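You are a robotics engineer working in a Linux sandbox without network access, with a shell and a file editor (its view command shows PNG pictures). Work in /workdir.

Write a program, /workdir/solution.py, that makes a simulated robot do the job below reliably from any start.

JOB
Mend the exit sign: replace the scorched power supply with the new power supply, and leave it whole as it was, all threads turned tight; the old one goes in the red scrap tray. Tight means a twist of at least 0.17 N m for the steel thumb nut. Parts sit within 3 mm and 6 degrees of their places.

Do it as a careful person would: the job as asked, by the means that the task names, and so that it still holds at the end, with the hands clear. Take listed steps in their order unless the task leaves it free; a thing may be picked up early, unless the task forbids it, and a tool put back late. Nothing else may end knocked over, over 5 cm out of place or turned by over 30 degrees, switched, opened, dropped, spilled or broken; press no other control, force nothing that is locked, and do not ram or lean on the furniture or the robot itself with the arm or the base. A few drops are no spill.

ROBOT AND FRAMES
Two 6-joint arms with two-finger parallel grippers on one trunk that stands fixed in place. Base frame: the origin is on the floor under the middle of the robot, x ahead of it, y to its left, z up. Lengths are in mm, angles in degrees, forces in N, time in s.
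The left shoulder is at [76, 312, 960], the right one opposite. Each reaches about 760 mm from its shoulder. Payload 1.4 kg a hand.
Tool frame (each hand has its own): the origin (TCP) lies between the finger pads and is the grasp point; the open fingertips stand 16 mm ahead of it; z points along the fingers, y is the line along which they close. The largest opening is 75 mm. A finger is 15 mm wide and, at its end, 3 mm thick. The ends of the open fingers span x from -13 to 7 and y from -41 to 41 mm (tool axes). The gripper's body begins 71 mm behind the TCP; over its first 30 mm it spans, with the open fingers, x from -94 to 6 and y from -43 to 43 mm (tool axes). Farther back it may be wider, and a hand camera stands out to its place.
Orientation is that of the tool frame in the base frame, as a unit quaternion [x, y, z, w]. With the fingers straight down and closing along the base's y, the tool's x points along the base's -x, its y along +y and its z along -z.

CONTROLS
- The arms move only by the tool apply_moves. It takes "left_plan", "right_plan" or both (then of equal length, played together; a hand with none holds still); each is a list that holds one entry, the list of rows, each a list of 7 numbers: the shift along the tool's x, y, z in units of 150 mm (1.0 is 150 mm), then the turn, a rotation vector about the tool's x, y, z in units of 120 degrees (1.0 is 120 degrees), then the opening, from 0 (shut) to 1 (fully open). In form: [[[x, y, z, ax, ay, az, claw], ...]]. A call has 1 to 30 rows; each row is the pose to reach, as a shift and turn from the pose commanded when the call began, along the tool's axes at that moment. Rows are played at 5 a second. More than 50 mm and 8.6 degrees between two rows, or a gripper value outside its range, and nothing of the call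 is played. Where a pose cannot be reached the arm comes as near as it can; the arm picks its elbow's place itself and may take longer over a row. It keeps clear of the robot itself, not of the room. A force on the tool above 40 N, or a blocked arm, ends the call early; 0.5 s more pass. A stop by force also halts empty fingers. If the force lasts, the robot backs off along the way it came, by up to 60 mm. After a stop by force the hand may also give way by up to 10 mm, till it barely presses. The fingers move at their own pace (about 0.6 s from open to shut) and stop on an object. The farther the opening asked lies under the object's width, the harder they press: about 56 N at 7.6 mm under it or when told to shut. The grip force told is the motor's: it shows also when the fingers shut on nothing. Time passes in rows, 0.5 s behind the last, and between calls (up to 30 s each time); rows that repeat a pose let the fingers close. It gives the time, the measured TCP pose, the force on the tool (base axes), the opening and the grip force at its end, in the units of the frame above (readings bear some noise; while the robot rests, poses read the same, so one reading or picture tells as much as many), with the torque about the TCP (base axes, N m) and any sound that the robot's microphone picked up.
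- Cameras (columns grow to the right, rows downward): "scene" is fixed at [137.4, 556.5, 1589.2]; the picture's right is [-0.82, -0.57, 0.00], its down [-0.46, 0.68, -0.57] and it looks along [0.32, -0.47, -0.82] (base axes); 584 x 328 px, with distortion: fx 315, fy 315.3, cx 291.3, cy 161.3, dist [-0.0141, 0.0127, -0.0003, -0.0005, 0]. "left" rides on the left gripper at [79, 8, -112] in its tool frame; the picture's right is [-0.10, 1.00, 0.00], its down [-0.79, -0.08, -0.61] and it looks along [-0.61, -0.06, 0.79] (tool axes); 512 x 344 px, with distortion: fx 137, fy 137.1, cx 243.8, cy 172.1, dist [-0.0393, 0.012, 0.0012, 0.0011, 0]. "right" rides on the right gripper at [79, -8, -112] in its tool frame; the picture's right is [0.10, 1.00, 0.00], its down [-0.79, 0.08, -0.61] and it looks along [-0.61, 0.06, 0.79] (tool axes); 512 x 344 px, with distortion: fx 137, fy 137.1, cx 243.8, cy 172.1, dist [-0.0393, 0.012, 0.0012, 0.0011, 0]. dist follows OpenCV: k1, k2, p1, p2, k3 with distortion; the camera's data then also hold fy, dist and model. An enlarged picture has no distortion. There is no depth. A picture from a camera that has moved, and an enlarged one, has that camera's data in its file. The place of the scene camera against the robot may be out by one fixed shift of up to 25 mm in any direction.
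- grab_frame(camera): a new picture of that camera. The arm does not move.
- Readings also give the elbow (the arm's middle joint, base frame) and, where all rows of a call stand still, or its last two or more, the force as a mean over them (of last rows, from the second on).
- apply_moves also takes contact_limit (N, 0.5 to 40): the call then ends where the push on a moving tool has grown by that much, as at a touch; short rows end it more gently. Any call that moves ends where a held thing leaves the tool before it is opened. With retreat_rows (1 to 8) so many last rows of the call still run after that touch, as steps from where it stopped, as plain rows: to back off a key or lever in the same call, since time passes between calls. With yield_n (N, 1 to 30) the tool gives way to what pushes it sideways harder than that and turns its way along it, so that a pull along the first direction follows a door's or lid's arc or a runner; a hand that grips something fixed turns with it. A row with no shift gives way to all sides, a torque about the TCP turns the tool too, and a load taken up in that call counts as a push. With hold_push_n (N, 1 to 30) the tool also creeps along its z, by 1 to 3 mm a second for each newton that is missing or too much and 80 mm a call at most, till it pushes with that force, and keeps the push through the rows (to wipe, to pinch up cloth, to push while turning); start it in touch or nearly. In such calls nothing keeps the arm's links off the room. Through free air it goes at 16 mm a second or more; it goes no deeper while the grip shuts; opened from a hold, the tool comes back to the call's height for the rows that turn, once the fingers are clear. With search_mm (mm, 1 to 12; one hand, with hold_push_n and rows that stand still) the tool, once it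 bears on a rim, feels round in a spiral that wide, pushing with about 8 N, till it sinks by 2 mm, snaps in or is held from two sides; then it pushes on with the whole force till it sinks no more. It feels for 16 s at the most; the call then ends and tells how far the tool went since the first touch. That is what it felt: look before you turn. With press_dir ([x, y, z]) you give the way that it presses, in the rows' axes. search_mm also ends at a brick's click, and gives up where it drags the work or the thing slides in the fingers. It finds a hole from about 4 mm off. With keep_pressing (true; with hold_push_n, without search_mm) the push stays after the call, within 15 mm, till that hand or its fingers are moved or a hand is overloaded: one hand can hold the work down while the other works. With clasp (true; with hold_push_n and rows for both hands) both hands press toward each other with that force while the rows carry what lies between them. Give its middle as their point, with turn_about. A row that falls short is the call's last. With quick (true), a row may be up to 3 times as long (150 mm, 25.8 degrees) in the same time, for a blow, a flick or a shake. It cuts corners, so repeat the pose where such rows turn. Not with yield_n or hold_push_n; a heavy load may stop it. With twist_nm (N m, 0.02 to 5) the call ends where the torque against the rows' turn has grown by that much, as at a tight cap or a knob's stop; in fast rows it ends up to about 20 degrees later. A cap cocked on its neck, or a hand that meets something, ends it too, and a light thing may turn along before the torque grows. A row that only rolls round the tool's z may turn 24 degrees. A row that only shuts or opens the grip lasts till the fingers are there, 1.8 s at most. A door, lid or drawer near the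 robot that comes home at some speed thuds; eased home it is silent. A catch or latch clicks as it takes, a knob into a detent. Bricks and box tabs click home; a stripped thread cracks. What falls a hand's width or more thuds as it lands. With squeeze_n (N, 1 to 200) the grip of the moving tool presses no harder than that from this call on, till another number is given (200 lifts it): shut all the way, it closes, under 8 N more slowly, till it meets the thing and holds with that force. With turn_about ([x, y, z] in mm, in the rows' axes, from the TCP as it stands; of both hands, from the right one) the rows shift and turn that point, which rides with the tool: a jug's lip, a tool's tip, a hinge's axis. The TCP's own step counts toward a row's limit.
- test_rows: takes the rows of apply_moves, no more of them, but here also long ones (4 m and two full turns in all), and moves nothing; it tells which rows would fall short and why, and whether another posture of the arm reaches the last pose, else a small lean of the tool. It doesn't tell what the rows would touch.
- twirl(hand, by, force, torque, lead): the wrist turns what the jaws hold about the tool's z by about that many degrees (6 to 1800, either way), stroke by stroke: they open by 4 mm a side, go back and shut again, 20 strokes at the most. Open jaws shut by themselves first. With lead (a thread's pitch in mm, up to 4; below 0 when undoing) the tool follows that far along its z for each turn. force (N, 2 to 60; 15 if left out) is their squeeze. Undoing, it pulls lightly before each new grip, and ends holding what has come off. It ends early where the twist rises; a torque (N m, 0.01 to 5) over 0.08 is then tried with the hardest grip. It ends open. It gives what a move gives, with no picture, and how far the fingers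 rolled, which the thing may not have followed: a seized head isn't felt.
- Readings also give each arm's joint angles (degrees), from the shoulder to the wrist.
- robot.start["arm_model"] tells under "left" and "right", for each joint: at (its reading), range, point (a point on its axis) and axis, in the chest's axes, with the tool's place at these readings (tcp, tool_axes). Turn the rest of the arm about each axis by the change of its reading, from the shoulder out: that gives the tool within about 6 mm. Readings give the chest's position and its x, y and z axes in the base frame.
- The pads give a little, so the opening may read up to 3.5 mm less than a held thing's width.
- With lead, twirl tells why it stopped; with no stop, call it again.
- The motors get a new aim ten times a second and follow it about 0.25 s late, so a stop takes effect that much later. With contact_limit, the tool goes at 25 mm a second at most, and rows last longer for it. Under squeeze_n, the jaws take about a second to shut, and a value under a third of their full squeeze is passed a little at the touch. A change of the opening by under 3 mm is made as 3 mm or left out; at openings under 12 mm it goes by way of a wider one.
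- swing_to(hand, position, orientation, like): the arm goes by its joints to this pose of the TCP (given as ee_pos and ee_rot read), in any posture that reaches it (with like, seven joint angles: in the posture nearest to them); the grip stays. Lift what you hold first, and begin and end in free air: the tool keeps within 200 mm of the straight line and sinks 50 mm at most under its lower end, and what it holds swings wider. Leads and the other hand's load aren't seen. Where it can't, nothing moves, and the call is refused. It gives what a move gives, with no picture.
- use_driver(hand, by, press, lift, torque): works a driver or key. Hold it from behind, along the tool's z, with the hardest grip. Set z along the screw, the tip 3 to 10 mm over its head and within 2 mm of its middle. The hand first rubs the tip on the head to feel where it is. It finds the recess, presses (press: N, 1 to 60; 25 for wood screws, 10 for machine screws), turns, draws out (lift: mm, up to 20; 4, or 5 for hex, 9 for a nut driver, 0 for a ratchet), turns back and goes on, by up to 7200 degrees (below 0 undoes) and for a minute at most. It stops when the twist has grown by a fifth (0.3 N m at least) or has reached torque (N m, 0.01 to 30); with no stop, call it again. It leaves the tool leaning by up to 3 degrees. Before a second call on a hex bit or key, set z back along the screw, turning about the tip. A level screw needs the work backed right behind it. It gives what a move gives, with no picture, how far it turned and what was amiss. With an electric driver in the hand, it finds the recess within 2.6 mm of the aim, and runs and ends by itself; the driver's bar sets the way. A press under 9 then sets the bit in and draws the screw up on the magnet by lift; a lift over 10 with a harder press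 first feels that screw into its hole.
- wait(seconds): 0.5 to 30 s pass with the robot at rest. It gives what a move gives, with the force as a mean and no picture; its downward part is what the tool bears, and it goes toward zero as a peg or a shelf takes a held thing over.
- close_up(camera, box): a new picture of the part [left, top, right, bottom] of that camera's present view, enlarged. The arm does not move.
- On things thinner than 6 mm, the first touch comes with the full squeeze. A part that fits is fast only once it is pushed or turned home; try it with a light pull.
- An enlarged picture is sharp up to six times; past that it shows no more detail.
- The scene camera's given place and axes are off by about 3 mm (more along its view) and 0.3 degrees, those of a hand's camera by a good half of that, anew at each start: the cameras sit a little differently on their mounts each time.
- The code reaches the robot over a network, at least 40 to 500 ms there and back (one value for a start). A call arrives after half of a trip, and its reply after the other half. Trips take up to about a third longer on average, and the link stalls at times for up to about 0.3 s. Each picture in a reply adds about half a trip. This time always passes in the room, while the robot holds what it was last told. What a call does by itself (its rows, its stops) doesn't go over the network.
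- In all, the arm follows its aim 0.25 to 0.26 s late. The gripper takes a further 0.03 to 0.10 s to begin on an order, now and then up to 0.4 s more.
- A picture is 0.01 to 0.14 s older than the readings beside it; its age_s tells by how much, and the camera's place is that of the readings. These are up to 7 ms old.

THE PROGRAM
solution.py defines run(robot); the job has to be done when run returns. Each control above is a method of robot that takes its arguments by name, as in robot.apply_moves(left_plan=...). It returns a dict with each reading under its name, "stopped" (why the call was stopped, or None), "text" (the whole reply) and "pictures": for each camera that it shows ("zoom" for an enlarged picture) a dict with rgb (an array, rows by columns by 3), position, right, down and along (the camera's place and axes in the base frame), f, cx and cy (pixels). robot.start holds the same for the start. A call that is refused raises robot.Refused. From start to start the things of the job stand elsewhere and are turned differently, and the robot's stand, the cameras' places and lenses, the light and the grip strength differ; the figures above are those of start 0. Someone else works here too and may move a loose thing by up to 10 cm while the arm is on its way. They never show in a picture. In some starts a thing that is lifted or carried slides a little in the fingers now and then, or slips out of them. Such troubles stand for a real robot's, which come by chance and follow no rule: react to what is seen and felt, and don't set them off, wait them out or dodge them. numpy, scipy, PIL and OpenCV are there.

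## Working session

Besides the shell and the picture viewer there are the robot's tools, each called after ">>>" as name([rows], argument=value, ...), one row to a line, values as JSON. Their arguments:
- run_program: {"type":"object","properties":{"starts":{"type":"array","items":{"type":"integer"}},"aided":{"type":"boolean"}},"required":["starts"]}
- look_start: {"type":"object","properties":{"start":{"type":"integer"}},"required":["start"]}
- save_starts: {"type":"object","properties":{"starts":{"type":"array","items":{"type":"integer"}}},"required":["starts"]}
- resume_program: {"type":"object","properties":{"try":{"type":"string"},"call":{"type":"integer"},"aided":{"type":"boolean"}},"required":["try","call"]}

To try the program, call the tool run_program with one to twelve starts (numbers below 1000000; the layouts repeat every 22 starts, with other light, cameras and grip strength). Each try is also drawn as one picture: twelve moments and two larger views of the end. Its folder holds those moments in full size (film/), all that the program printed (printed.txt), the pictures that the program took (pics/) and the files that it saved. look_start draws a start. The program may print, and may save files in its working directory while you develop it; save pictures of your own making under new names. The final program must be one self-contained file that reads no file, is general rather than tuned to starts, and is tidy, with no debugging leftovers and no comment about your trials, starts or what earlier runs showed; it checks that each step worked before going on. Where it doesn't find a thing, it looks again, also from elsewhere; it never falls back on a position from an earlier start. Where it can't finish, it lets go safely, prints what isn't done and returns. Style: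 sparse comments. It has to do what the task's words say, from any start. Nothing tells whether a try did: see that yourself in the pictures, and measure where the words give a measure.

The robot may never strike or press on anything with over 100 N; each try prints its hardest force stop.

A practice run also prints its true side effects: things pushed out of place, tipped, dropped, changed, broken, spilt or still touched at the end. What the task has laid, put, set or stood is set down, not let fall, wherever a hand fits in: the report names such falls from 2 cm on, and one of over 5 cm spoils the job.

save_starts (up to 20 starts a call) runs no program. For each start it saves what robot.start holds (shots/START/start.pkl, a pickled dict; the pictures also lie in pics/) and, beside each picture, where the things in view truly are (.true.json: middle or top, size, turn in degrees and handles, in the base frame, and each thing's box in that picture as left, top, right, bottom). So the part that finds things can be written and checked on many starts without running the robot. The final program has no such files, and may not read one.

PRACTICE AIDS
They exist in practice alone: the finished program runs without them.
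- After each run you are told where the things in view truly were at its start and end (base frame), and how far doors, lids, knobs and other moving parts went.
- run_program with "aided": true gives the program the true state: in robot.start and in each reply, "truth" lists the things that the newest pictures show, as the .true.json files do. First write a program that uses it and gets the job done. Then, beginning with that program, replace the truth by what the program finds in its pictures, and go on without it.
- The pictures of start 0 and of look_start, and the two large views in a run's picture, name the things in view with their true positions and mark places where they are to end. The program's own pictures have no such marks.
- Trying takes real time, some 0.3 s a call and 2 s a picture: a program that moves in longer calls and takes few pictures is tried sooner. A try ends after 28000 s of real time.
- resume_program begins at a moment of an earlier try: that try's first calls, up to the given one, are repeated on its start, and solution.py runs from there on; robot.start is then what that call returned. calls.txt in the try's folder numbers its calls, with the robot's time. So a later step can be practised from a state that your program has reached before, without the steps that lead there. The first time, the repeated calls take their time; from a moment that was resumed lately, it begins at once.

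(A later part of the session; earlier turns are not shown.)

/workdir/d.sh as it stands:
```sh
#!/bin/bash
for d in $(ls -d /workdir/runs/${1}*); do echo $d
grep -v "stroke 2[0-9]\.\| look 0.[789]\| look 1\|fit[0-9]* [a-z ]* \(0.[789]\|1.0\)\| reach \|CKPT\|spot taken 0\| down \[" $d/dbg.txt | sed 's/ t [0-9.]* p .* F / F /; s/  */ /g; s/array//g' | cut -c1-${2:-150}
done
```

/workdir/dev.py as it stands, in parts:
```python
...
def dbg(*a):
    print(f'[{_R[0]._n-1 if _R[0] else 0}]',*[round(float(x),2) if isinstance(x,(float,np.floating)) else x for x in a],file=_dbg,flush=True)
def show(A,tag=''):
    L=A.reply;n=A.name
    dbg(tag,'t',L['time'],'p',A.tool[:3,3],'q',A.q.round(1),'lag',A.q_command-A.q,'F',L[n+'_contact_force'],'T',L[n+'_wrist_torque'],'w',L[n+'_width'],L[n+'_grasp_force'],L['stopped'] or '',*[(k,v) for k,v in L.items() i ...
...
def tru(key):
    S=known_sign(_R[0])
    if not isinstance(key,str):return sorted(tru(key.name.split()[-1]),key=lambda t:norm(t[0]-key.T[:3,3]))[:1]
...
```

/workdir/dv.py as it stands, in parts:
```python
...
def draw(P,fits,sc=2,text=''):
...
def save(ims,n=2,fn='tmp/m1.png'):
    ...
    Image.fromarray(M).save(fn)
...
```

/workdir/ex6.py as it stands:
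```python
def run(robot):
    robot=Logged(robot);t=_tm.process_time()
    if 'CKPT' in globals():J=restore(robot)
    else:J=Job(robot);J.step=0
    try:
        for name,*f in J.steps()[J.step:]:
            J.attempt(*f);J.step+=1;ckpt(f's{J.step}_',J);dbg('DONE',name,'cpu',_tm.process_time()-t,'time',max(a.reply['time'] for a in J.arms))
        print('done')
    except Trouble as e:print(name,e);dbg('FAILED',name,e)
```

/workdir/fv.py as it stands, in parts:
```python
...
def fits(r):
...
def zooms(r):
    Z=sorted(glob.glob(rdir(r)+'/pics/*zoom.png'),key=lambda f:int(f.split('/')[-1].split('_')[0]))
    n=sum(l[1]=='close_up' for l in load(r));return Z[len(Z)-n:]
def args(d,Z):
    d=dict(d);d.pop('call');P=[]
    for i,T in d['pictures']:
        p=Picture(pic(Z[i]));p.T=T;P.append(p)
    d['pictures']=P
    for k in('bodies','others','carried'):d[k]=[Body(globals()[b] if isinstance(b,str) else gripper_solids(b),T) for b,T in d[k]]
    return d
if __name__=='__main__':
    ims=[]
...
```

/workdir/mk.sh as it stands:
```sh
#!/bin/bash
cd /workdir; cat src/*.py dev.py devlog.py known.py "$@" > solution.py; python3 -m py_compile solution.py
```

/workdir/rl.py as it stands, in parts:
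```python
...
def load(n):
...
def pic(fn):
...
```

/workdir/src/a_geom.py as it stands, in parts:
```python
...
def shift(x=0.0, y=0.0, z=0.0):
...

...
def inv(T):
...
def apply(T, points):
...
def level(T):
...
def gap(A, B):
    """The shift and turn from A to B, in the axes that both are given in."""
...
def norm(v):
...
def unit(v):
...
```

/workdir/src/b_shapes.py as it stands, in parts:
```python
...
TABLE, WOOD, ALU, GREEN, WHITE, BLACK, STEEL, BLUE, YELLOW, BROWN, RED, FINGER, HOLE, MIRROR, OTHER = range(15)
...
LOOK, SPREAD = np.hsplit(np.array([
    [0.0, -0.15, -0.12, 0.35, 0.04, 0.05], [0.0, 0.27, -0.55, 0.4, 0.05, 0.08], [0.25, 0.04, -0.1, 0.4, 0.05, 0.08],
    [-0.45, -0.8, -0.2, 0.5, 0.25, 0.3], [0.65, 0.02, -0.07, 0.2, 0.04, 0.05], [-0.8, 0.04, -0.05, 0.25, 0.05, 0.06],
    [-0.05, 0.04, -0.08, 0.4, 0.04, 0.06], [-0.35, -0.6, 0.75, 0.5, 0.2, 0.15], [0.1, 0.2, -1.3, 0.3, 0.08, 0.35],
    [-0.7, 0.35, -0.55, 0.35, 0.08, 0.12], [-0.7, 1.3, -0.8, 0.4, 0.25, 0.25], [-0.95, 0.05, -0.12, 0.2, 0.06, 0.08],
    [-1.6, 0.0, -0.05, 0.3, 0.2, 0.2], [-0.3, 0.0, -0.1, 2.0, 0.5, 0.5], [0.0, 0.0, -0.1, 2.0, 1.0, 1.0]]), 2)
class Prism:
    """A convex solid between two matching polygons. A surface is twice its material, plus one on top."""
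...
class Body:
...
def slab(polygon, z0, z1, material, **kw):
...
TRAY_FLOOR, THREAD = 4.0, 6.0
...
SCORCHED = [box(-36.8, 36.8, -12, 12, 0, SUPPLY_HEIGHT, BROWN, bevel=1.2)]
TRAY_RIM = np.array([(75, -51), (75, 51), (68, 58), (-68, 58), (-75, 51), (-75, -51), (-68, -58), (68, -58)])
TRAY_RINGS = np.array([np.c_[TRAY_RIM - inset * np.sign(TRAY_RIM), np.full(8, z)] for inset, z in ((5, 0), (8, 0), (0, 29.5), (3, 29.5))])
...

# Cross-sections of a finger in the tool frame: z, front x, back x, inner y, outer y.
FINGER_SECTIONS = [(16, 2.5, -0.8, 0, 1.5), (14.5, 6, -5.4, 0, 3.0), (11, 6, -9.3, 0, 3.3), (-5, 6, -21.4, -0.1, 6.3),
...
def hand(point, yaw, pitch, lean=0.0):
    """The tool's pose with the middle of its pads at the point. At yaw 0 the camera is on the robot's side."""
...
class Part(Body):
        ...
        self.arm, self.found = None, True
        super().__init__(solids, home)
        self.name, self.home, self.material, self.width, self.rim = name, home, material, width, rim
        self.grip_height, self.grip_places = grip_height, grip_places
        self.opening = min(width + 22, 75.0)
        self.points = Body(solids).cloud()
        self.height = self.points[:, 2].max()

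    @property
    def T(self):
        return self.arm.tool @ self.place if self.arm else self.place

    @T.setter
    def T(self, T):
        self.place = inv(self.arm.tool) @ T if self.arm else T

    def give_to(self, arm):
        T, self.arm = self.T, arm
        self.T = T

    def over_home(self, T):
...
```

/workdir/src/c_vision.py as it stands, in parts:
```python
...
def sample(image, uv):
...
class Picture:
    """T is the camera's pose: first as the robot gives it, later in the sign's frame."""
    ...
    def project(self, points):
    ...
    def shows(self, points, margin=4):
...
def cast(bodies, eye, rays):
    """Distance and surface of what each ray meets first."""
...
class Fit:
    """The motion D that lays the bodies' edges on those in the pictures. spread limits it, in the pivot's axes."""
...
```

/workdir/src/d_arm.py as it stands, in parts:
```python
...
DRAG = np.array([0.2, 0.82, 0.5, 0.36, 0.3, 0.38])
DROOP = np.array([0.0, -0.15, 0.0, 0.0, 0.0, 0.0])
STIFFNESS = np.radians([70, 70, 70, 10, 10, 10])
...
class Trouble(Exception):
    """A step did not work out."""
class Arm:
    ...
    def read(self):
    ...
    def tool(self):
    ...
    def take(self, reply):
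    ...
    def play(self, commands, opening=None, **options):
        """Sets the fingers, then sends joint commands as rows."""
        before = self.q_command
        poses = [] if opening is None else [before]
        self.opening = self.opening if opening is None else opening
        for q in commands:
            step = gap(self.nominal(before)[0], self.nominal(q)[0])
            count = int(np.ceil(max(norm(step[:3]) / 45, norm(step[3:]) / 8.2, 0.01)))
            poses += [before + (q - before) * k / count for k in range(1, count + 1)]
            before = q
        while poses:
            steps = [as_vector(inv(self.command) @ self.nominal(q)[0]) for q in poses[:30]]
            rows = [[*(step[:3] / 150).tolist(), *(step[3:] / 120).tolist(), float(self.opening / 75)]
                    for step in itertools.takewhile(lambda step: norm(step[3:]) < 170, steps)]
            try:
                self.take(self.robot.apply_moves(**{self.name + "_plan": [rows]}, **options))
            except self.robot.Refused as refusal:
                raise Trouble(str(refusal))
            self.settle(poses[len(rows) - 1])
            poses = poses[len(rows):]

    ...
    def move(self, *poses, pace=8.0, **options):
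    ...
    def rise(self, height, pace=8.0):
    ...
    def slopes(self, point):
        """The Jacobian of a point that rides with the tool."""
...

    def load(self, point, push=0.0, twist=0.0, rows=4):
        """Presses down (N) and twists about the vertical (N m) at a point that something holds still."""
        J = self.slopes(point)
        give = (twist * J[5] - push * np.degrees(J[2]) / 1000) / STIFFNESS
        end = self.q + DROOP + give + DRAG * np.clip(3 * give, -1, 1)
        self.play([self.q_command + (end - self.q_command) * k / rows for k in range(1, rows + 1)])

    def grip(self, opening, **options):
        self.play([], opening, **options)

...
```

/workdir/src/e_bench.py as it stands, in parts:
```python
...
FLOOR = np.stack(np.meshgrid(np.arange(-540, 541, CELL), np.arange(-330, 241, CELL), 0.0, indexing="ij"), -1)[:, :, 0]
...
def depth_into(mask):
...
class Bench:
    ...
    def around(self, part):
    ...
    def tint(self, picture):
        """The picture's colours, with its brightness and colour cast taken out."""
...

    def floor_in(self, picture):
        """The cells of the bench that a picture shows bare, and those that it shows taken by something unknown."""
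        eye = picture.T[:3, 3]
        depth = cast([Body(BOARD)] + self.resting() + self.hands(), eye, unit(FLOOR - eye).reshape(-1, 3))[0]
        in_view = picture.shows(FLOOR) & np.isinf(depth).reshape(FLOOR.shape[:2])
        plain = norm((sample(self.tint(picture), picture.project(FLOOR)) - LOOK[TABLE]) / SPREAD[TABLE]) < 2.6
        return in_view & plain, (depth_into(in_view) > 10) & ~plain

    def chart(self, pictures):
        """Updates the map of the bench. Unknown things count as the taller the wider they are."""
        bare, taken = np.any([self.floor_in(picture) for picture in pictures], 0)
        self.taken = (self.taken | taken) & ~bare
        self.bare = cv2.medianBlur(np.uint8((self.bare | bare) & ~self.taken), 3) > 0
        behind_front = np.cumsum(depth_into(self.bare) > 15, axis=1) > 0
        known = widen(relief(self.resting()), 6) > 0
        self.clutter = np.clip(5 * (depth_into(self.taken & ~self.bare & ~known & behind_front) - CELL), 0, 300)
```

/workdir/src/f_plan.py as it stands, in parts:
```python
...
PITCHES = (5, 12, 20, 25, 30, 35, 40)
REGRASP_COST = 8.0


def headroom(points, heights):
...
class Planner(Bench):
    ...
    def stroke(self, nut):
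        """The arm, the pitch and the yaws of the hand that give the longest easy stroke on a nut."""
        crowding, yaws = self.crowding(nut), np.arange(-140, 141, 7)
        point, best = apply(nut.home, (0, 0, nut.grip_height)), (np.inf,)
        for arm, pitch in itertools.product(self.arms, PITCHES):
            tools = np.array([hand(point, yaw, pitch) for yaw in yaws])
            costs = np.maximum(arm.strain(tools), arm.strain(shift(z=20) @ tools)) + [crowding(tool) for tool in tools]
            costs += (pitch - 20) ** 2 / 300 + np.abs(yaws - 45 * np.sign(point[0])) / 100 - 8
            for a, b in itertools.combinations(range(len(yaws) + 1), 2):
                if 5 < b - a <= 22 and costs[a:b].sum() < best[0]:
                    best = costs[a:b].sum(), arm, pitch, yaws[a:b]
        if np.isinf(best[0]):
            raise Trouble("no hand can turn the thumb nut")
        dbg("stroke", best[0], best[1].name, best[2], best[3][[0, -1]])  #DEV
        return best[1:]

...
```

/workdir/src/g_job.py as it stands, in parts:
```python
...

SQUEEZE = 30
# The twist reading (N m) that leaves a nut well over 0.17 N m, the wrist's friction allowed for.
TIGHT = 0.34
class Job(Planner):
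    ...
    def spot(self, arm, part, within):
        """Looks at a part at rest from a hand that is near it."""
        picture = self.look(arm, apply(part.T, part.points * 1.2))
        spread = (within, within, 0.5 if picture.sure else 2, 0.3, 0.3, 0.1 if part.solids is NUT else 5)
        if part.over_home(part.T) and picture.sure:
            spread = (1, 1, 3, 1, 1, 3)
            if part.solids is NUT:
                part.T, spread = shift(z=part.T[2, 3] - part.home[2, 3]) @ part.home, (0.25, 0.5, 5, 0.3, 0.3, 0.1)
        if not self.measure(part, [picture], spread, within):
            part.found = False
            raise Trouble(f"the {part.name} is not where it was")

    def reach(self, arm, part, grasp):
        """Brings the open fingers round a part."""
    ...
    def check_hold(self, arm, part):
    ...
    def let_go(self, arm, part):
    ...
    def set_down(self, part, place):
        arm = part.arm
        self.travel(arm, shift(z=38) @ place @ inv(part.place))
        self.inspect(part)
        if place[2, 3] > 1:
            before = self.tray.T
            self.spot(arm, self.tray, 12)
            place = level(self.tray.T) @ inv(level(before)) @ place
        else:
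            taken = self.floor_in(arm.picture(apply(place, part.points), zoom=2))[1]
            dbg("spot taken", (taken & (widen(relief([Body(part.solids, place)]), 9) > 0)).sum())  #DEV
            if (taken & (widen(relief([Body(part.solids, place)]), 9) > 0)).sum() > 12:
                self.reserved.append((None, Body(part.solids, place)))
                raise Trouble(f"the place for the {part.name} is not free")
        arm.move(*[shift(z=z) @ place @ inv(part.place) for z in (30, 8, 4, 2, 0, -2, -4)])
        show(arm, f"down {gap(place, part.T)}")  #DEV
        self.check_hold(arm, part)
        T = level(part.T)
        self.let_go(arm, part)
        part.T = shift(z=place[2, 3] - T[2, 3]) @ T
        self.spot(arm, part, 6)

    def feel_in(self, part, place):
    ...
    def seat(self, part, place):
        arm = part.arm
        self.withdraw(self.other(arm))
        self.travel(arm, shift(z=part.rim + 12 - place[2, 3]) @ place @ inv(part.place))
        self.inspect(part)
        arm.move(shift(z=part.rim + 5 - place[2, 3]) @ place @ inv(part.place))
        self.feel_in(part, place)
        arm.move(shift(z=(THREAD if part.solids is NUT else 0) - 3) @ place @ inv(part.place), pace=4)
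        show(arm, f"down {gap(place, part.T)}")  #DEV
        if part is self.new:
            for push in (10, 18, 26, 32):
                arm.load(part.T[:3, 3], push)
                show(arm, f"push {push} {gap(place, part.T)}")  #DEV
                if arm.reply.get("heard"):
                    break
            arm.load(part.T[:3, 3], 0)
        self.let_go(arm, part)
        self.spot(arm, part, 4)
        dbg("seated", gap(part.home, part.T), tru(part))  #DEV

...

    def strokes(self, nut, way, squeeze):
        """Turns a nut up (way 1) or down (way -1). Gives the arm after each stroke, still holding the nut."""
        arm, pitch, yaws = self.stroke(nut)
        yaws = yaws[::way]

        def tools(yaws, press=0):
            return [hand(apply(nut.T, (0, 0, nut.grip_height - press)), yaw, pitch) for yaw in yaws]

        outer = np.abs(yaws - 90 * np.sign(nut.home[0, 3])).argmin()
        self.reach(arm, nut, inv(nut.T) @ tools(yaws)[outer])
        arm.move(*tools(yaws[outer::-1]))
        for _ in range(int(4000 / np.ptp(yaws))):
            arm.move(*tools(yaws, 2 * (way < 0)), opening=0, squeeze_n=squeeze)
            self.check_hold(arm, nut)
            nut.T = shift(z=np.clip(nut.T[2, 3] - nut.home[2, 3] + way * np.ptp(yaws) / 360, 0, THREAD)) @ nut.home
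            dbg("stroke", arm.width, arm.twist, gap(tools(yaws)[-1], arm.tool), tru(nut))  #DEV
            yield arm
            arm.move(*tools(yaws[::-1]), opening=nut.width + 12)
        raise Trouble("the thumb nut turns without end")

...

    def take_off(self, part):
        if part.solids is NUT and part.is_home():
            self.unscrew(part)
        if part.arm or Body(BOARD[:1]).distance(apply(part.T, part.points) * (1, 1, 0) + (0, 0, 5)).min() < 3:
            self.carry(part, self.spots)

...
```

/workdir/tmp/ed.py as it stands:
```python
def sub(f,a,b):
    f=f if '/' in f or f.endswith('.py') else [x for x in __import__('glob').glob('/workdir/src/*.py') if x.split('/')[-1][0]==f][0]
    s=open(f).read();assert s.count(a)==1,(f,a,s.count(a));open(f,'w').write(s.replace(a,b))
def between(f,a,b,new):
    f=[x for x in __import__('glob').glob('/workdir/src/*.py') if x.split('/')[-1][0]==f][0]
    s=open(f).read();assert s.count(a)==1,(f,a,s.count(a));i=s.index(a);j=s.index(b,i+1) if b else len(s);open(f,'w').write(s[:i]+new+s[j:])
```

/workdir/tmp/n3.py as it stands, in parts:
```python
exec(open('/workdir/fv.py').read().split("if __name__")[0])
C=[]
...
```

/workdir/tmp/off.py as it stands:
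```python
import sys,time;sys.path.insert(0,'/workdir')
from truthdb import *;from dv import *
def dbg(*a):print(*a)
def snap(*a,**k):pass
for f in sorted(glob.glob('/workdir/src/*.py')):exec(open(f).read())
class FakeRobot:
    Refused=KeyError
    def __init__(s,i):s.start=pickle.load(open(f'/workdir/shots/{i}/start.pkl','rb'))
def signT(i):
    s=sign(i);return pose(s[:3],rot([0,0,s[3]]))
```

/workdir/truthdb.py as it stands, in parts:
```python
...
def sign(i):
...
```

```bash
cd /workdir && grep -A3 "^\[32[0-8]\] stroke" runs/027_start4/dbg.txt | cut -c1-150 | head -8; python3 - <<'E'
from rl import *
for l in load('27_4'):
    d=l[3]
    if d.get('stopped') or l[0] in (326,329):print(l[0],l[1],d['right_ee_pos'],d['right_width'],d['right_grasp_force'],d['right_wrist_torque'],d['right_contact_force'],[(t['centre'],t['yaw']) for t in d.get('truth',[]) if 'nut' in t['name'] and t['centre'][2]>800])
E
cat > tmp/n4.py <<'E'
exec(open('/workdir/fv.py').read().split("if __name__")[0])
ims=[]
for run,calls in (('27_4',(109,116,135)),('27_8',(116,))):
    Z=zooms(run);C=[l[0] for l in load(run) if l[1]=='close_up']
    for c in calls:
        p=Picture(pic(Z[C.index(c)]));ims.append(p.rgb.astype(np.uint8))
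for run in ('27_4','27_8'):
    L=fits(run);Z=zooms(run);d=args(L[8],Z);F=Fit(**d);ims.append(draw(d['pictures'][0],[F],1))
save(ims,3)
E
python3 tmp/n4.py
```

```text
[320] stroke 24.1 0.06 [ 0.43  0.44 -1.62  0.05 -0.14  0.42] [([134.2, -0.7, 76.0], 59, 0)]
[322] stroke 23.8 0.09 [ 0.78  0.51 -1.22 -0.17 -0.02  0.3 ] [([134.2, -0.7, 75.0], -89, 0)]
[324] stroke 22.8 0.06 [ 0.19  0.41 -1.22 -0.09 -0.14  0.12] [([134.2, -0.7, 75.0], 123, 0)]
[326] stroke 22.4 0.16 [ 1.19  1.55 -1.48  0.04 -0.5   1.  ] [([134.2, -0.7, 74.0], -11, 0)]
[328] !! apply_moves None stopped in row 18 (right hand): the held thing left the tool; the commanded pose is now the measured one None
[328] TROUBLE stopped in row 18 (right hand): the held thing left the tool; the commanded pose is now the measured one
[334]   fit176 look 0.95 466 left [1.31 1.69 1.33 0.32 0.22 0.29] [ 0.66 -0.24  0.41 -0.15 -0.07 -0.1 ]
326 apply_moves [503.1, -157.4, 823.6] 22.4 16.4 [0.16, -0.13, 0.16] [-3.3, -3.3, 0.0] [([502.0, -158.0, 812.0], -104.0)]
328 apply_moves [517.8, -159.3, 829.0] 0.0 42.9 [-0.02, -0.07, 0.0] [-4.9, -1.8, -0.1] [([502.0, -158.0, 812.0], -113.0)]
329 wait [517.9, -159.4, 829.2] 0.0 43.3 [-0.02, -0.01, 0.01] [-1.9, -1.4, -0.2] [([502.0, -158.0, 812.0], -113.0)]
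345 apply_moves [519.3, -151.3, 830.1] 0.3 0.1 [0.04, -0.06, -0.01] [-2.1, -0.8, -0.3] [([502.0, -158.0, 812.0], -113.0)]
364 apply_moves [519.5, -161.6, 830.9] 0.0 42.4 [0.01, -0.02, -0.04] [0.3, -0.2, -0.1] [([502.0, -158.0, 812.0], -115.0)]
381 apply_moves [516.4, -159.6, 829.5] 0.0 14.8 [-0.08, 0.03, 0.04] [2.0, -0.8, -0.2] [([502.0, -158.0, 812.0], -115.0)]
396 apply_moves [514.9, -151.7, 827.0] 10.9 0.7 [0.03, -0.04, 0.08] [1.6, -0.9, -1.7] [([502.0, -158.0, 812.0], -116.0)]
411 apply_moves [515.0, -150.5, 828.9] 0.0 0.5 [0.06, 0.0, -0.01] [-0.5, -0.5, -1.4] [([502.0, -158.0, 812.0], -116.0)]
```

View /workdir/tmp/m1.png

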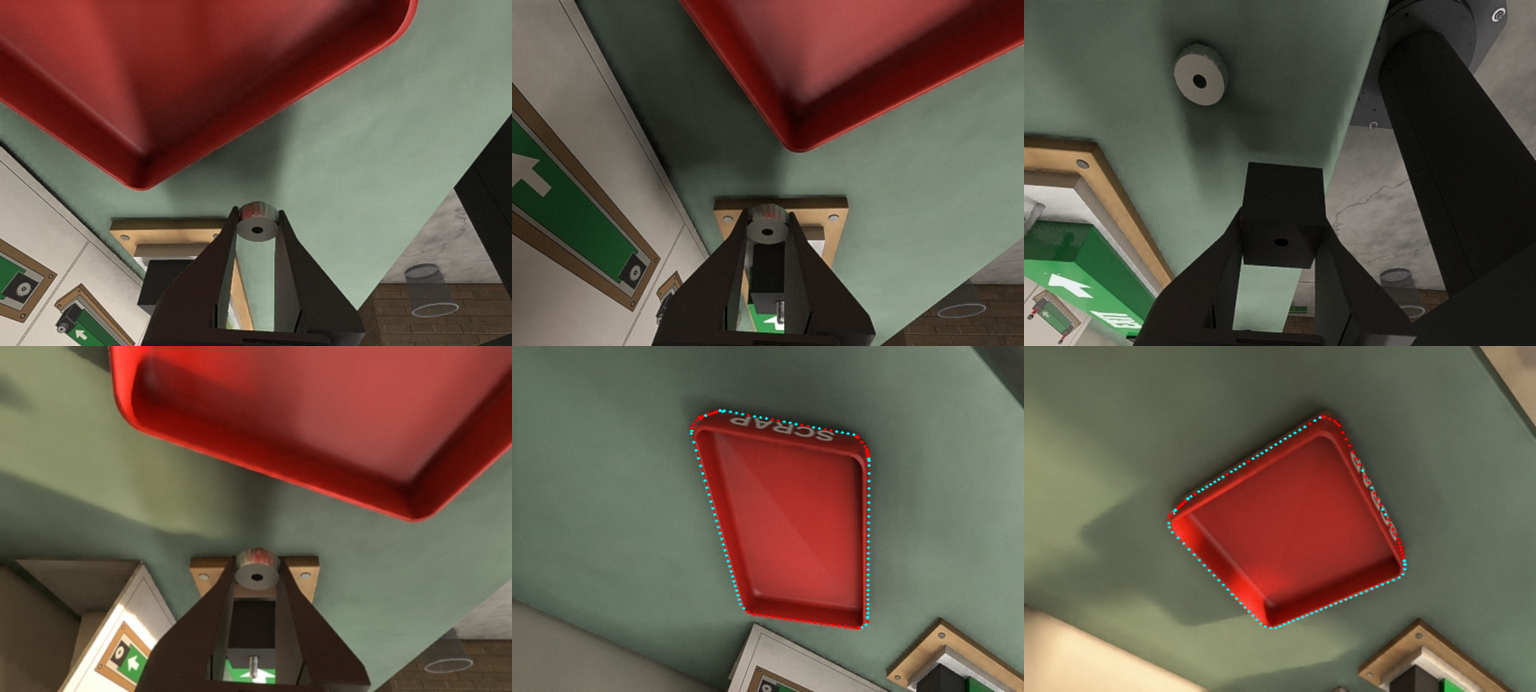

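```bash
cd /workdir && cat > tmp/n5.py <<'E'
exec(open('/workdir/fv.py').read().split("if __name__")[0])
C=[]
for run in ('27_4','27_8','18','26_8'):
    L=fits(run);Z=zooms(run);K=[k for k,d in enumerate(L) if d['bodies'][0][0]=='TRAY']
    for k in K[::12]:
        d=args(L[k],Z);F=Fit(**d);d['pivot']=F.D@d['bodies'][0].T;d['within']=4;C.append(d)
def tray(ins,z0,c,a=75,b=58):
    RIM=np.array([(a,c-b),(a,b-c),(a-c,b),(c-a,b),(-a,b-c),(-a,c-b),(c-a,-b),(a-c,-b)])
    R=np.array([np.c_[RIM-i*np.sign(RIM),np.full(8,z)] for i,z in((ins,z0),(ins+3,z0),(0,29.5),(3,29.5))])
    return [slab(R[1,:,:2],0,4,RED,traced=False)]+[Prism(*R[[[0,0,1,1],[2,2,3,3]],[k,k-1,k-1,k]],RED,traced=k%2==1) for k in range(8)]
for p in [(5,0,7),(3,0,6),(2,0,6),(1,0,6),(1,2,6),(2,2,6),(3,2,6),(1,4,6),(0,4,6),(2,4,6),(2,2,4),(2,2,6,75,57),(2,2,6,76,58)]:
    S=tray(*p);o=[]
    for d in C:d['bodies']=[Body(S,d['pivot'])];o.append(Fit(**d).share)
    print(p,np.array(o),np.mean(o).round(2))
E
python3 tmp/n5.py
```

```text
(5, 0, 7) [0.66 0.54 0.7  0.74 0.93 0.82 0.72] 0.73
(3, 0, 6) [0.87 0.42 0.87 0.68 0.95 0.74 0.7 ] 0.75
(2, 0, 6) [0.86 0.42 0.88 0.7  0.71 0.62 0.75] 0.7
(1, 0, 6) [0.69 0.46 0.76 0.54 0.63 0.38 0.55] 0.57
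(1, 2, 6) [0.86 0.46 0.77 0.59 1.   0.73 0.67] 0.73
(2, 2, 6) [0.88 0.46 0.88 0.71 0.99 0.71 0.7 ] 0.76
(3, 2, 6) [0.88 0.44 0.88 0.64 0.96 0.79 0.72] 0.76
(1, 4, 6) [0.83 0.31 0.91 0.68 0.96 0.73 0.71] 0.73
(0, 4, 6) [0.62 0.31 0.74 0.53 0.92 0.65 0.5 ] 0.61
(2, 4, 6) [0.88 0.31 0.91 0.68 0.96 0.67 0.68] 0.73
(2, 2, 4) [0.8  0.43 0.89 0.66 0.96 0.7  0.64] 0.73
(2, 2, 6, 75, 57) [0.65 0.46 0.91 0.83 0.99 0.83 0.85] 0.79
(2, 2, 6, 76, 58) [0.64 0.45 0.9  0.65 0.99 0.63 0.67] 0.7
```

```bash
cd /workdir && cat > tmp/e.py <<'E'
exec(open('/workdir/tmp/ed.py').read())
between('b','TRAY_RIM = ','# Cross-sections','''TRAY_RIM = np.array([(75, -51.5), (75, 51.5), (69, 57.5), (-69, 57.5), (-75, 51.5), (-75, -51.5), (-69, -57.5), (69, -57.5)])
TRAY_RINGS = np.array([np.c_[TRAY_RIM - inset * np.sign(TRAY_RIM), np.full(8, z)]
                       for inset, z in ((2.3, 2), (5.3, 2), (0, 29.5), (3, 29.5))])
TRAY = [slab(TRAY_RINGS[1, :, :2], 0, TRAY_FLOOR, RED, traced=False)] + [
    Prism(*TRAY_RINGS[[[0, 0, 1, 1], [2, 2, 3, 3]], [k, k - 1, k - 1, k]], RED, traced=k % 2 == 1) for k in range(8)]

''')
sub('d','''        poses = [] if opening is None else [before]
        self.opening = self.opening if opening is None else opening
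''','''        poses = []
        if opening not in (None, self.opening):
            self.opening, poses = opening, [before]
''')
between('d','    def load(','    def grip(','''    def press(self, point, force):
        """Presses down (N) at a point that something holds still."""
        give = -force * np.degrees(self.slopes(point)[2]) / 1000 / STIFFNESS
        self.play(np.linspace(self.q_command, self.q + DROOP + give + DRAG * np.clip(3 * give, -1, 1), 5)[1:])

''')
sub('g','arm.load(part.T[:3, 3], push)','arm.press(part.T[:3, 3], push)');sub('g','arm.load(part.T[:3, 3], 0)','arm.press(part.T[:3, 3], 0)')
between('g','''        else:
            taken = self.floor_in''','        T = level(part.T)','''        arm.move(*[shift(z=z) @ place @ inv(part.place) for z in (30, 8, 4, 2, 0, -2, -4)])
        show(arm, f"down {gap(place, part.T)}")  #DEV
        self.check_hold(arm, part)
        if part.T[2, 3] > place[2, 3] + 6:
            self.reserved.append((None, Body(part.solids, place)))
            arm.rise(20)
            raise Trouble(f"the place for the {part.name} is not free")
''')
between('g','    def strokes(','    def take_off(','''    def strokes(self, nut, way):
        """Turns a nut up (way 1) or down (way -1), in short pieces where it may get tight. Gives the arm after each."""
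        arm, pitch, yaws = self.stroke(nut)
        yaws = yaws[::way]

        def tools(yaws, press=0):
            return [hand(apply(nut.T, (0, 0, nut.grip_height - press)), yaw, pitch) for yaw in yaws]

        outer = np.abs(yaws - 90 * np.sign(nut.home[0, 3])).argmin()
        self.reach(arm, nut, inv(nut.T) @ tools(yaws)[outer])
        arm.move(*tools(yaws[outer::-1]))
        for _ in range(int(4000 / np.ptp(yaws))):
            rest = yaws[1:]
            while len(rest):
                count = len(rest) if way > 0 or nut.lift > 0.8 else 4 if arm.twist < 0.14 else 1
                piece, rest = rest[:count], rest[count:]
                arm.move(*tools(piece, 1.5 * (way < 0)), opening=0, squeeze_n=NUT_SQUEEZE)
                self.check_hold(arm, nut)
                nut.T = shift(z=np.clip(nut.lift + way * len(piece) * STROKE_STEP / 360, 0, THREAD)) @ nut.home
                dbg("stroke", arm.width, arm.twist, nut.lift, gap(tools(piece)[-1], arm.tool), tru(nut))  #DEV
                yield arm
            arm.move(*tools(yaws[::-1]), opening=nut.width + 12)
        raise Trouble(f"the {nut.name} turns without end")

    def unscrew(self, nut):
        for arm in self.strokes(nut, 1):
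            if nut.lift > THREAD - 0.5:
                before = arm.tool
                arm.rise(9)
                if arm.tool[2, 3] - before[2, 3] > 5.5:
                    grasp = inv(nut.T) @ before
                    nut.T = arm.tool @ inv(grasp)
                    return self.take(arm, nut, grasp)
                arm.move(before)

    def screw_down(self, nut):
        arm = next(arm for arm in self.strokes(nut, -1) if arm.twist >= TIGHT)
        dbg("tight", arm.twist, arm.q_command - arm.q)  #DEV
        arm.press(nut.T[:3, 3], 0)
        self.let_go(arm, nut)
        self.spot(arm, nut, 6)
        dbg("screwed", gap(nut.home, nut.T), tru(nut))  #DEV
        if nut.lift > 2:
            raise Trouble(f"the {nut.name} is stuck above its seat")

''')
sub('g','SQUEEZE = 30\n','SQUEEZE, NUT_SQUEEZE = 30, 40\n')
sub('g','shift(z=part.T[2, 3] - part.home[2, 3]) @ part.home','shift(z=part.lift) @ part.home')
sub('f','np.arange(-140, 141, 7)','np.arange(-140, 141, STROKE_STEP)');sub('f','REGRASP_COST = 8.0\n','REGRASP_COST = 8.0\nSTROKE_STEP = 7\n')
sub('b','''    def give_to(''','''    @property
    def lift(self):
        return self.T[2, 3] - self.home[2, 3]

    def give_to(''')
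between('e','    def floor_in(','        self.taken = (self','''    def chart(self, pictures):
        """Updates the map of the bench. Unknown things count as the taller the wider they are."""
        bare, taken = np.zeros((2,) + FLOOR.shape[:2], bool)
        for picture in pictures:
            eye = picture.T[:3, 3]
            depth = cast(self.around(None)[1:], eye, unit(FLOOR - eye).reshape(-1, 3))[0]
            in_view = picture.shows(FLOOR) & np.isinf(depth).reshape(FLOOR.shape[:2])
            plain = norm((sample(self.tint(picture), picture.project(FLOOR)) - LOOK[TABLE]) / SPREAD[TABLE]) < 2.6
            bare |= in_view & plain
            taken |= (depth_into(in_view) > 10) & ~plain
''')
E
python3 tmp/e.py; ./mk.sh ex6.py
```

```text
(no output)
```

>>> run_program(starts=[8,17], aided=true)

```text
start 8: the program ran to its end; ended at 1023 s after 357 calls; force stops 0; side effects: none; picture: runs/028_start8/film.png
truly, at the start (base frame, mm): green sign hood middle [490.0, 25.0, 783.0], turned -88.0 degrees; black end clamp middle [486.0, 152.0, 786.0], turned -88.0 degrees; black end clamp middle [495.0, -103.0, 786.0], turned 92.0 degrees; new power supply middle [473.0, 255.0, 751.0], turned 179.0 degrees; steel thumb nut middle [485.0, 158.0, 814.0], turned -88.0 degrees; steel thumb nut middle [495.0, -109.0, 814.0], turned -88.0 degrees; scrap tray top [456.0, -286.0, 743.0], turned -110.0 degrees; blue plug lead middle [354.0, 452.0, 742.0]; red plug lead middle [351.0, 568.0, 742.0]; blue barrel plug middle [442.0, 423.0, 746.0], turned -88.0 degrees; blue barrel plug middle [440.0, 489.0, 746.0], turned -88.0 degrees; red barrel plug middle [438.0, 537.0, 746.0], turned -88.0 degrees; red scrap tray middle [456.0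, -286.0, 754.0], turned -110.0 degrees; red barrel plug middle [436.0, 603.0, 746.0], turned -88.0 degrees; exit sign leaflet middle [640.0, 65.0, 888.0], turned -91.0 degrees
truly, at the end (base frame, mm): green sign hood middle [490.0, 25.0, 783.0], turned -88.0 degrees; black end clamp middle [485.0, 153.0, 786.0], turned -88.0 degrees; black end clamp middle [494.0, -104.0, 786.0], turned 92.0 degrees; new power supply middle [490.0, 25.0, 772.0], turned -88.0 degrees; steel thumb nut middle [485.0, 336.0, 747.0], turned 179.0 degrees; steel thumb nut middle [495.0, -109.0, 814.0], turned -68.0 degrees; scorched power supply middle [454.0, -287.0, 755.0], turned -95.0 degrees; scrap tray top [456.0, -286.0, 743.0], turned -110.0 degrees; red scrap tray middle [456.0, -286.0, 754.0], turned -110.0 degrees; blue plug lead middle [354.0, 452.0, 742.0]; blue barrel plug middle [442.0, 423.0, 746.0], turned -88.0 degrees; blue barrel plug middle [440.0, 489.0, 746.0], turned -88.0 degrees; red plug lead middle [351.0, 568.0, 742.0]; exit sign leaflet middle [640.0, 65.0, 888.0], turned -91.0 degrees; red barrel plug middle [436.0, 603.0, 746.0], turned -88.0 degrees
tighten the right thumb nut the right thumb nut is not to be seen

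start 17: the program ran to its end; ended at 549 s after 161 calls; force stops 0; side effects: exit hood is still touched; picture: runs/028_start17/film.png
truly, at the start (base frame, mm): green sign hood middle [474.0, -270.0, 787.0], turned -133.0 degrees; black end clamp middle [562.0, -177.0, 789.0], turned -133.0 degrees; black end clamp middle [386.0, -363.0, 789.0], turned 47.0 degrees; new power supply middle [495.0, -63.0, 755.0], turned -11.0 degrees; steel thumb nut middle [566.0, -172.0, 817.0], turned -133.0 degrees; steel thumb nut middle [382.0, -367.0, 817.0], turned -133.0 degrees; scrap tray top [234.0, -449.0, 747.0], turned -159.0 degrees; red scrap tray middle [234.0, -449.0, 758.0], turned -159.0 degrees; exit sign leaflet middle [606.0, -336.0, 892.0], turned -131.0 degrees
truly, at the end (base frame, mm): green sign hood middle [471.0, -270.0, 804.0], turned -133.0 degrees; black end clamp middle [402.0, -84.0, 763.0], turned 122.0 degrees; black end clamp middle [313.0, -290.0, 763.0], turned 47.0 degrees; new power supply middle [495.0, -63.0, 755.0], turned -11.0 degrees; steel thumb nut middle [464.0, -145.0, 750.0], turned 92.0 degrees; steel thumb nut middle [337.0, -437.0, 750.0], turned -34.0 degrees; scorched power supply middle [474.0, -270.0, 776.0], turned -133.0 degrees; scrap tray top [234.0, -449.0, 747.0], turned -159.0 degrees; exit sign leaflet middle [606.0, -336.0, 892.0], turned -131.0 degrees; red scrap tray middle [234.0, -449.0, 758.0], turned -159.0 degrees; blue barrel plug middle [724.0, 44.0, 750.0], turned -133.0 degrees
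take off the hood a pose is out of the right arm's reach
```

```bash
cd /workdir; for s in 8 17; do ./d.sh 028_start$s 130| grep -v "find [lr]\|DONE\|stroke -\|push" | head -70; done
```

```text
/workdir/runs/028_start8
[18] label 5.27 5.2
[18] plan new supply 13.07 6 [('left', ([ 3., -0., 26.]), 20, ([ 0., -114.]), -90, 0), ('right', ([14., -0., 26.]), 25, ([0., 0.])
[18] plan hood 3.95 2 [('left', ([-13., -0., 33.]), 20, ([-192., -102.]), 0, -90)]
[18] plan scorched supply 1.33 4 [('right', ([14., -0., 26.]), 25, ([308., -46.]), -7, 83)]
[56] plan left thumb nut 3.24 9 [('left', ([ 2., -3., 21.]), 20, ([-312., 6.]), -120, -92)]
[100] plan right thumb nut 1.87 2 [('right', ([-4., -1., 21.]), 20, ([132., -90.]), 120, 52)]
[105] plan right end clamp 2.36 2 [('right', ([-3., -0., 39.]), 20, ([ 192., -126.]), 150, 60)]
[116] plan left end clamp 3.98 40 [('left', ([-3., -0., 39.]), 20, ([-108., -174.]), 0, -90)]
[128] plan hood 3.95 2 [('left', ([-13., -0., 33.]), 20, ([-192., -102.]), 0, -90)]
[139] plan scorched supply 1.33 4 [('right', ([14., -0., 26.]), 25, ([308., -46.]), -7, 83)]
[148] !! apply_moves pop None None
[154] plan new supply 13.07 6 [('left', ([ 3., -0., 26.]), 20, ([ 0., -114.]), -90, 0), ('right', ([14., -0., 26.]), 25, ([0., 0.]
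[178] tap 1.39 [-3.08 0.02 -5.39 0.04 0.8 -0.29] [([1.7, -0.4, 38.0], 1, 1)]
[180] tap 0.47 [-1.86 -0.45 -5.39 0.34 -0.03 0.04] [([-0.3, -0.3, 37.0], 0, 0)]
[182] sunk 2.71 [-2.37 -0.12 -2.69 0.73 -0.01 0.09]
[185] !! apply_moves snap None None
[188] seated [ 1.78 0.3 1.39 0.2 -0.25 -0.46] [([-0.3, -0.3, 33.0], 0, 0)]
[188] plan hood 0.24 2 [('left', ([-13., -0., 33.]), 20, ([0., 0.]), 0, -90)]
[200] sunk 6.78 [-1.55 0.41 -0.72 0.82 -0.08 0.2 ]
[203] seated [-0.1 0.96 0.56 -0.19 -0.12 0.07] [([-0.3, -0.3, 44.0], 0, 0)]
[203] plan left end clamp 0.96 2 [('left', ([-3., -0., 39.]), 20, ([-134., 0.]), 0, -90)]
[214] sunk 12.55 [ 0.58 0.48 -43.45 1.28 -0.23 0.16]
[217] seated [-0.49 -0.32 0.29 -0.26 -0.27 -0.1 ] [([-128.4, -0.8, 47.0], 0, 0)]
[217] plan right end clamp 0.0 2 [('right', ([-3., -0., 39.]), 20, ([134., 0.]), 180, 90)]
[229] sunk 10.88 [ 0.82 0.67 -45.12 0.97 -0.12 -0.31]
[232] seated [-0.36 -0.76 -0.74 -0.41 0.34 -0.33] [([128.7, -0.9, 47.0], 180, 0)]
[232] plan right thumb nut 0.01 2 [('right', ([-3., -2., 20.]), 20, ([134., 0.]), 150, 90)]
[243] tap 0.98 [ -1.96 0.34 -15.2 0.49 0.61 0.06] [([136.7, -1.1, 91.0], 16, 0)]
[245] tap -0.07 [ -1.56 0.99 -15.19 0.64 0.6 0.06] [([135.7, -1.1, 91.0], 16, 1)]
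[247] sunk 9.87 [ 0.05 -0.47 -5.33 0.83 0.37 -0.02]
[250] seated [-0.01 0.27 5.95 -0.01 -0.03 -0. ] [([133.8, -0.0, 81.0], 21, 0)]
[293] tight 0.38 [ 0.22 0.95 -0.15 0.03 0.44 2.51]
[296] fit150 right thumb nut 0.31 17 [-0.03 0. 0.87 0. -0.01 0. ]
[296] TROUBLE the right thumb nut is not where it was
[309] TROUBLE the right thumb nut is not to be seen
[321] TROUBLE the right thumb nut is not to be seen
[333] TROUBLE the right thumb nut is not to be seen
[345] TROUBLE the right thumb nut is not to be seen
[357] TROUBLE the right thumb nut is not to be seen
[357] FAILED tighten the right thumb nut the right thumb nut is not to be seen
/workdir/runs/028_start17
[18] label 5.39 5.46
[18] plan new supply 15.81 4 [('right', ([-3., -0., 26.]), 20, ([ 0., -114.]), 60, -30), ('right', ([ 3., -0., 26.]), 20, ([0., 0.
[18] plan hood 5.92 2 [('right', ([13., -0., 33.]), 20, ([324., 114.]), 0, 90)]
[18] plan scorched supply 0.22 2 [('right', ([ 3., -0., 26.]), 20, ([295., -52.]), 5, 95)]
[20] fit33 left thumb nut 0.57 25 [-0. 0. 0. 0. 0. -0.]
[22] fit35 left thumb nut 0.67 29 [ 0.01 0.01 -0.07 -0.01 0.01 -0. ]
[58] plan left thumb nut 2.15 2 [('right', ([ 4., 3., 20.]), 25, ([-84., -90.]), -150, -24)]
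[106] plan right thumb nut 1.87 2 [('right', ([-4., -2., 18.]), 20, ([216., 18.]), 150, 89)]
[111] plan right end clamp 2.17 2 [('right', ([-3., -0., 39.]), 20, ([ 132., -102.]), 180, 90)]
[124] plan left end clamp 7.08 2 [('right', ([ 3., -0., 39.]), 20, ([ -84., -174.]), -105, -15)]
[135] plan hood 5.92 2 [('right', ([13., -0., 33.]), 20, ([324., 114.]), 0, 90)]
[141] TROUBLE a pose is out of the right arm's reach
[145] plan hood 8.98 8 [('right', ([15., -0., 30.]), 20, ([312., 150.]), 0, 90)]
[145] TROUBLE a pose is out of the right arm's reach
[149] plan hood 8.17 7 [('right', ([15., -0., 30.]), 20, ([324., 150.]), 0, 90)]
[149] TROUBLE a pose is out of the right arm's reach
[153] plan hood 8.17 7 [('right', ([15., -0., 30.]), 20, ([324., 150.]), 0, 90)]
[153] TROUBLE a pose is out of the right arm's reach
[157] plan hood 8.17 7 [('right', ([15., -0., 30.]), 20, ([324., 150.]), 0, 90)]
[157] TROUBLE a pose is out of the right arm's reach
[161] plan hood 8.17 7 [('right', ([15., -0., 30.]), 20, ([324., 150.]), 0, 90)]
[161] TROUBLE a pose is out of the right arm's reach
[161] FAILED take off the hood a pose is out of the right arm's reach
```

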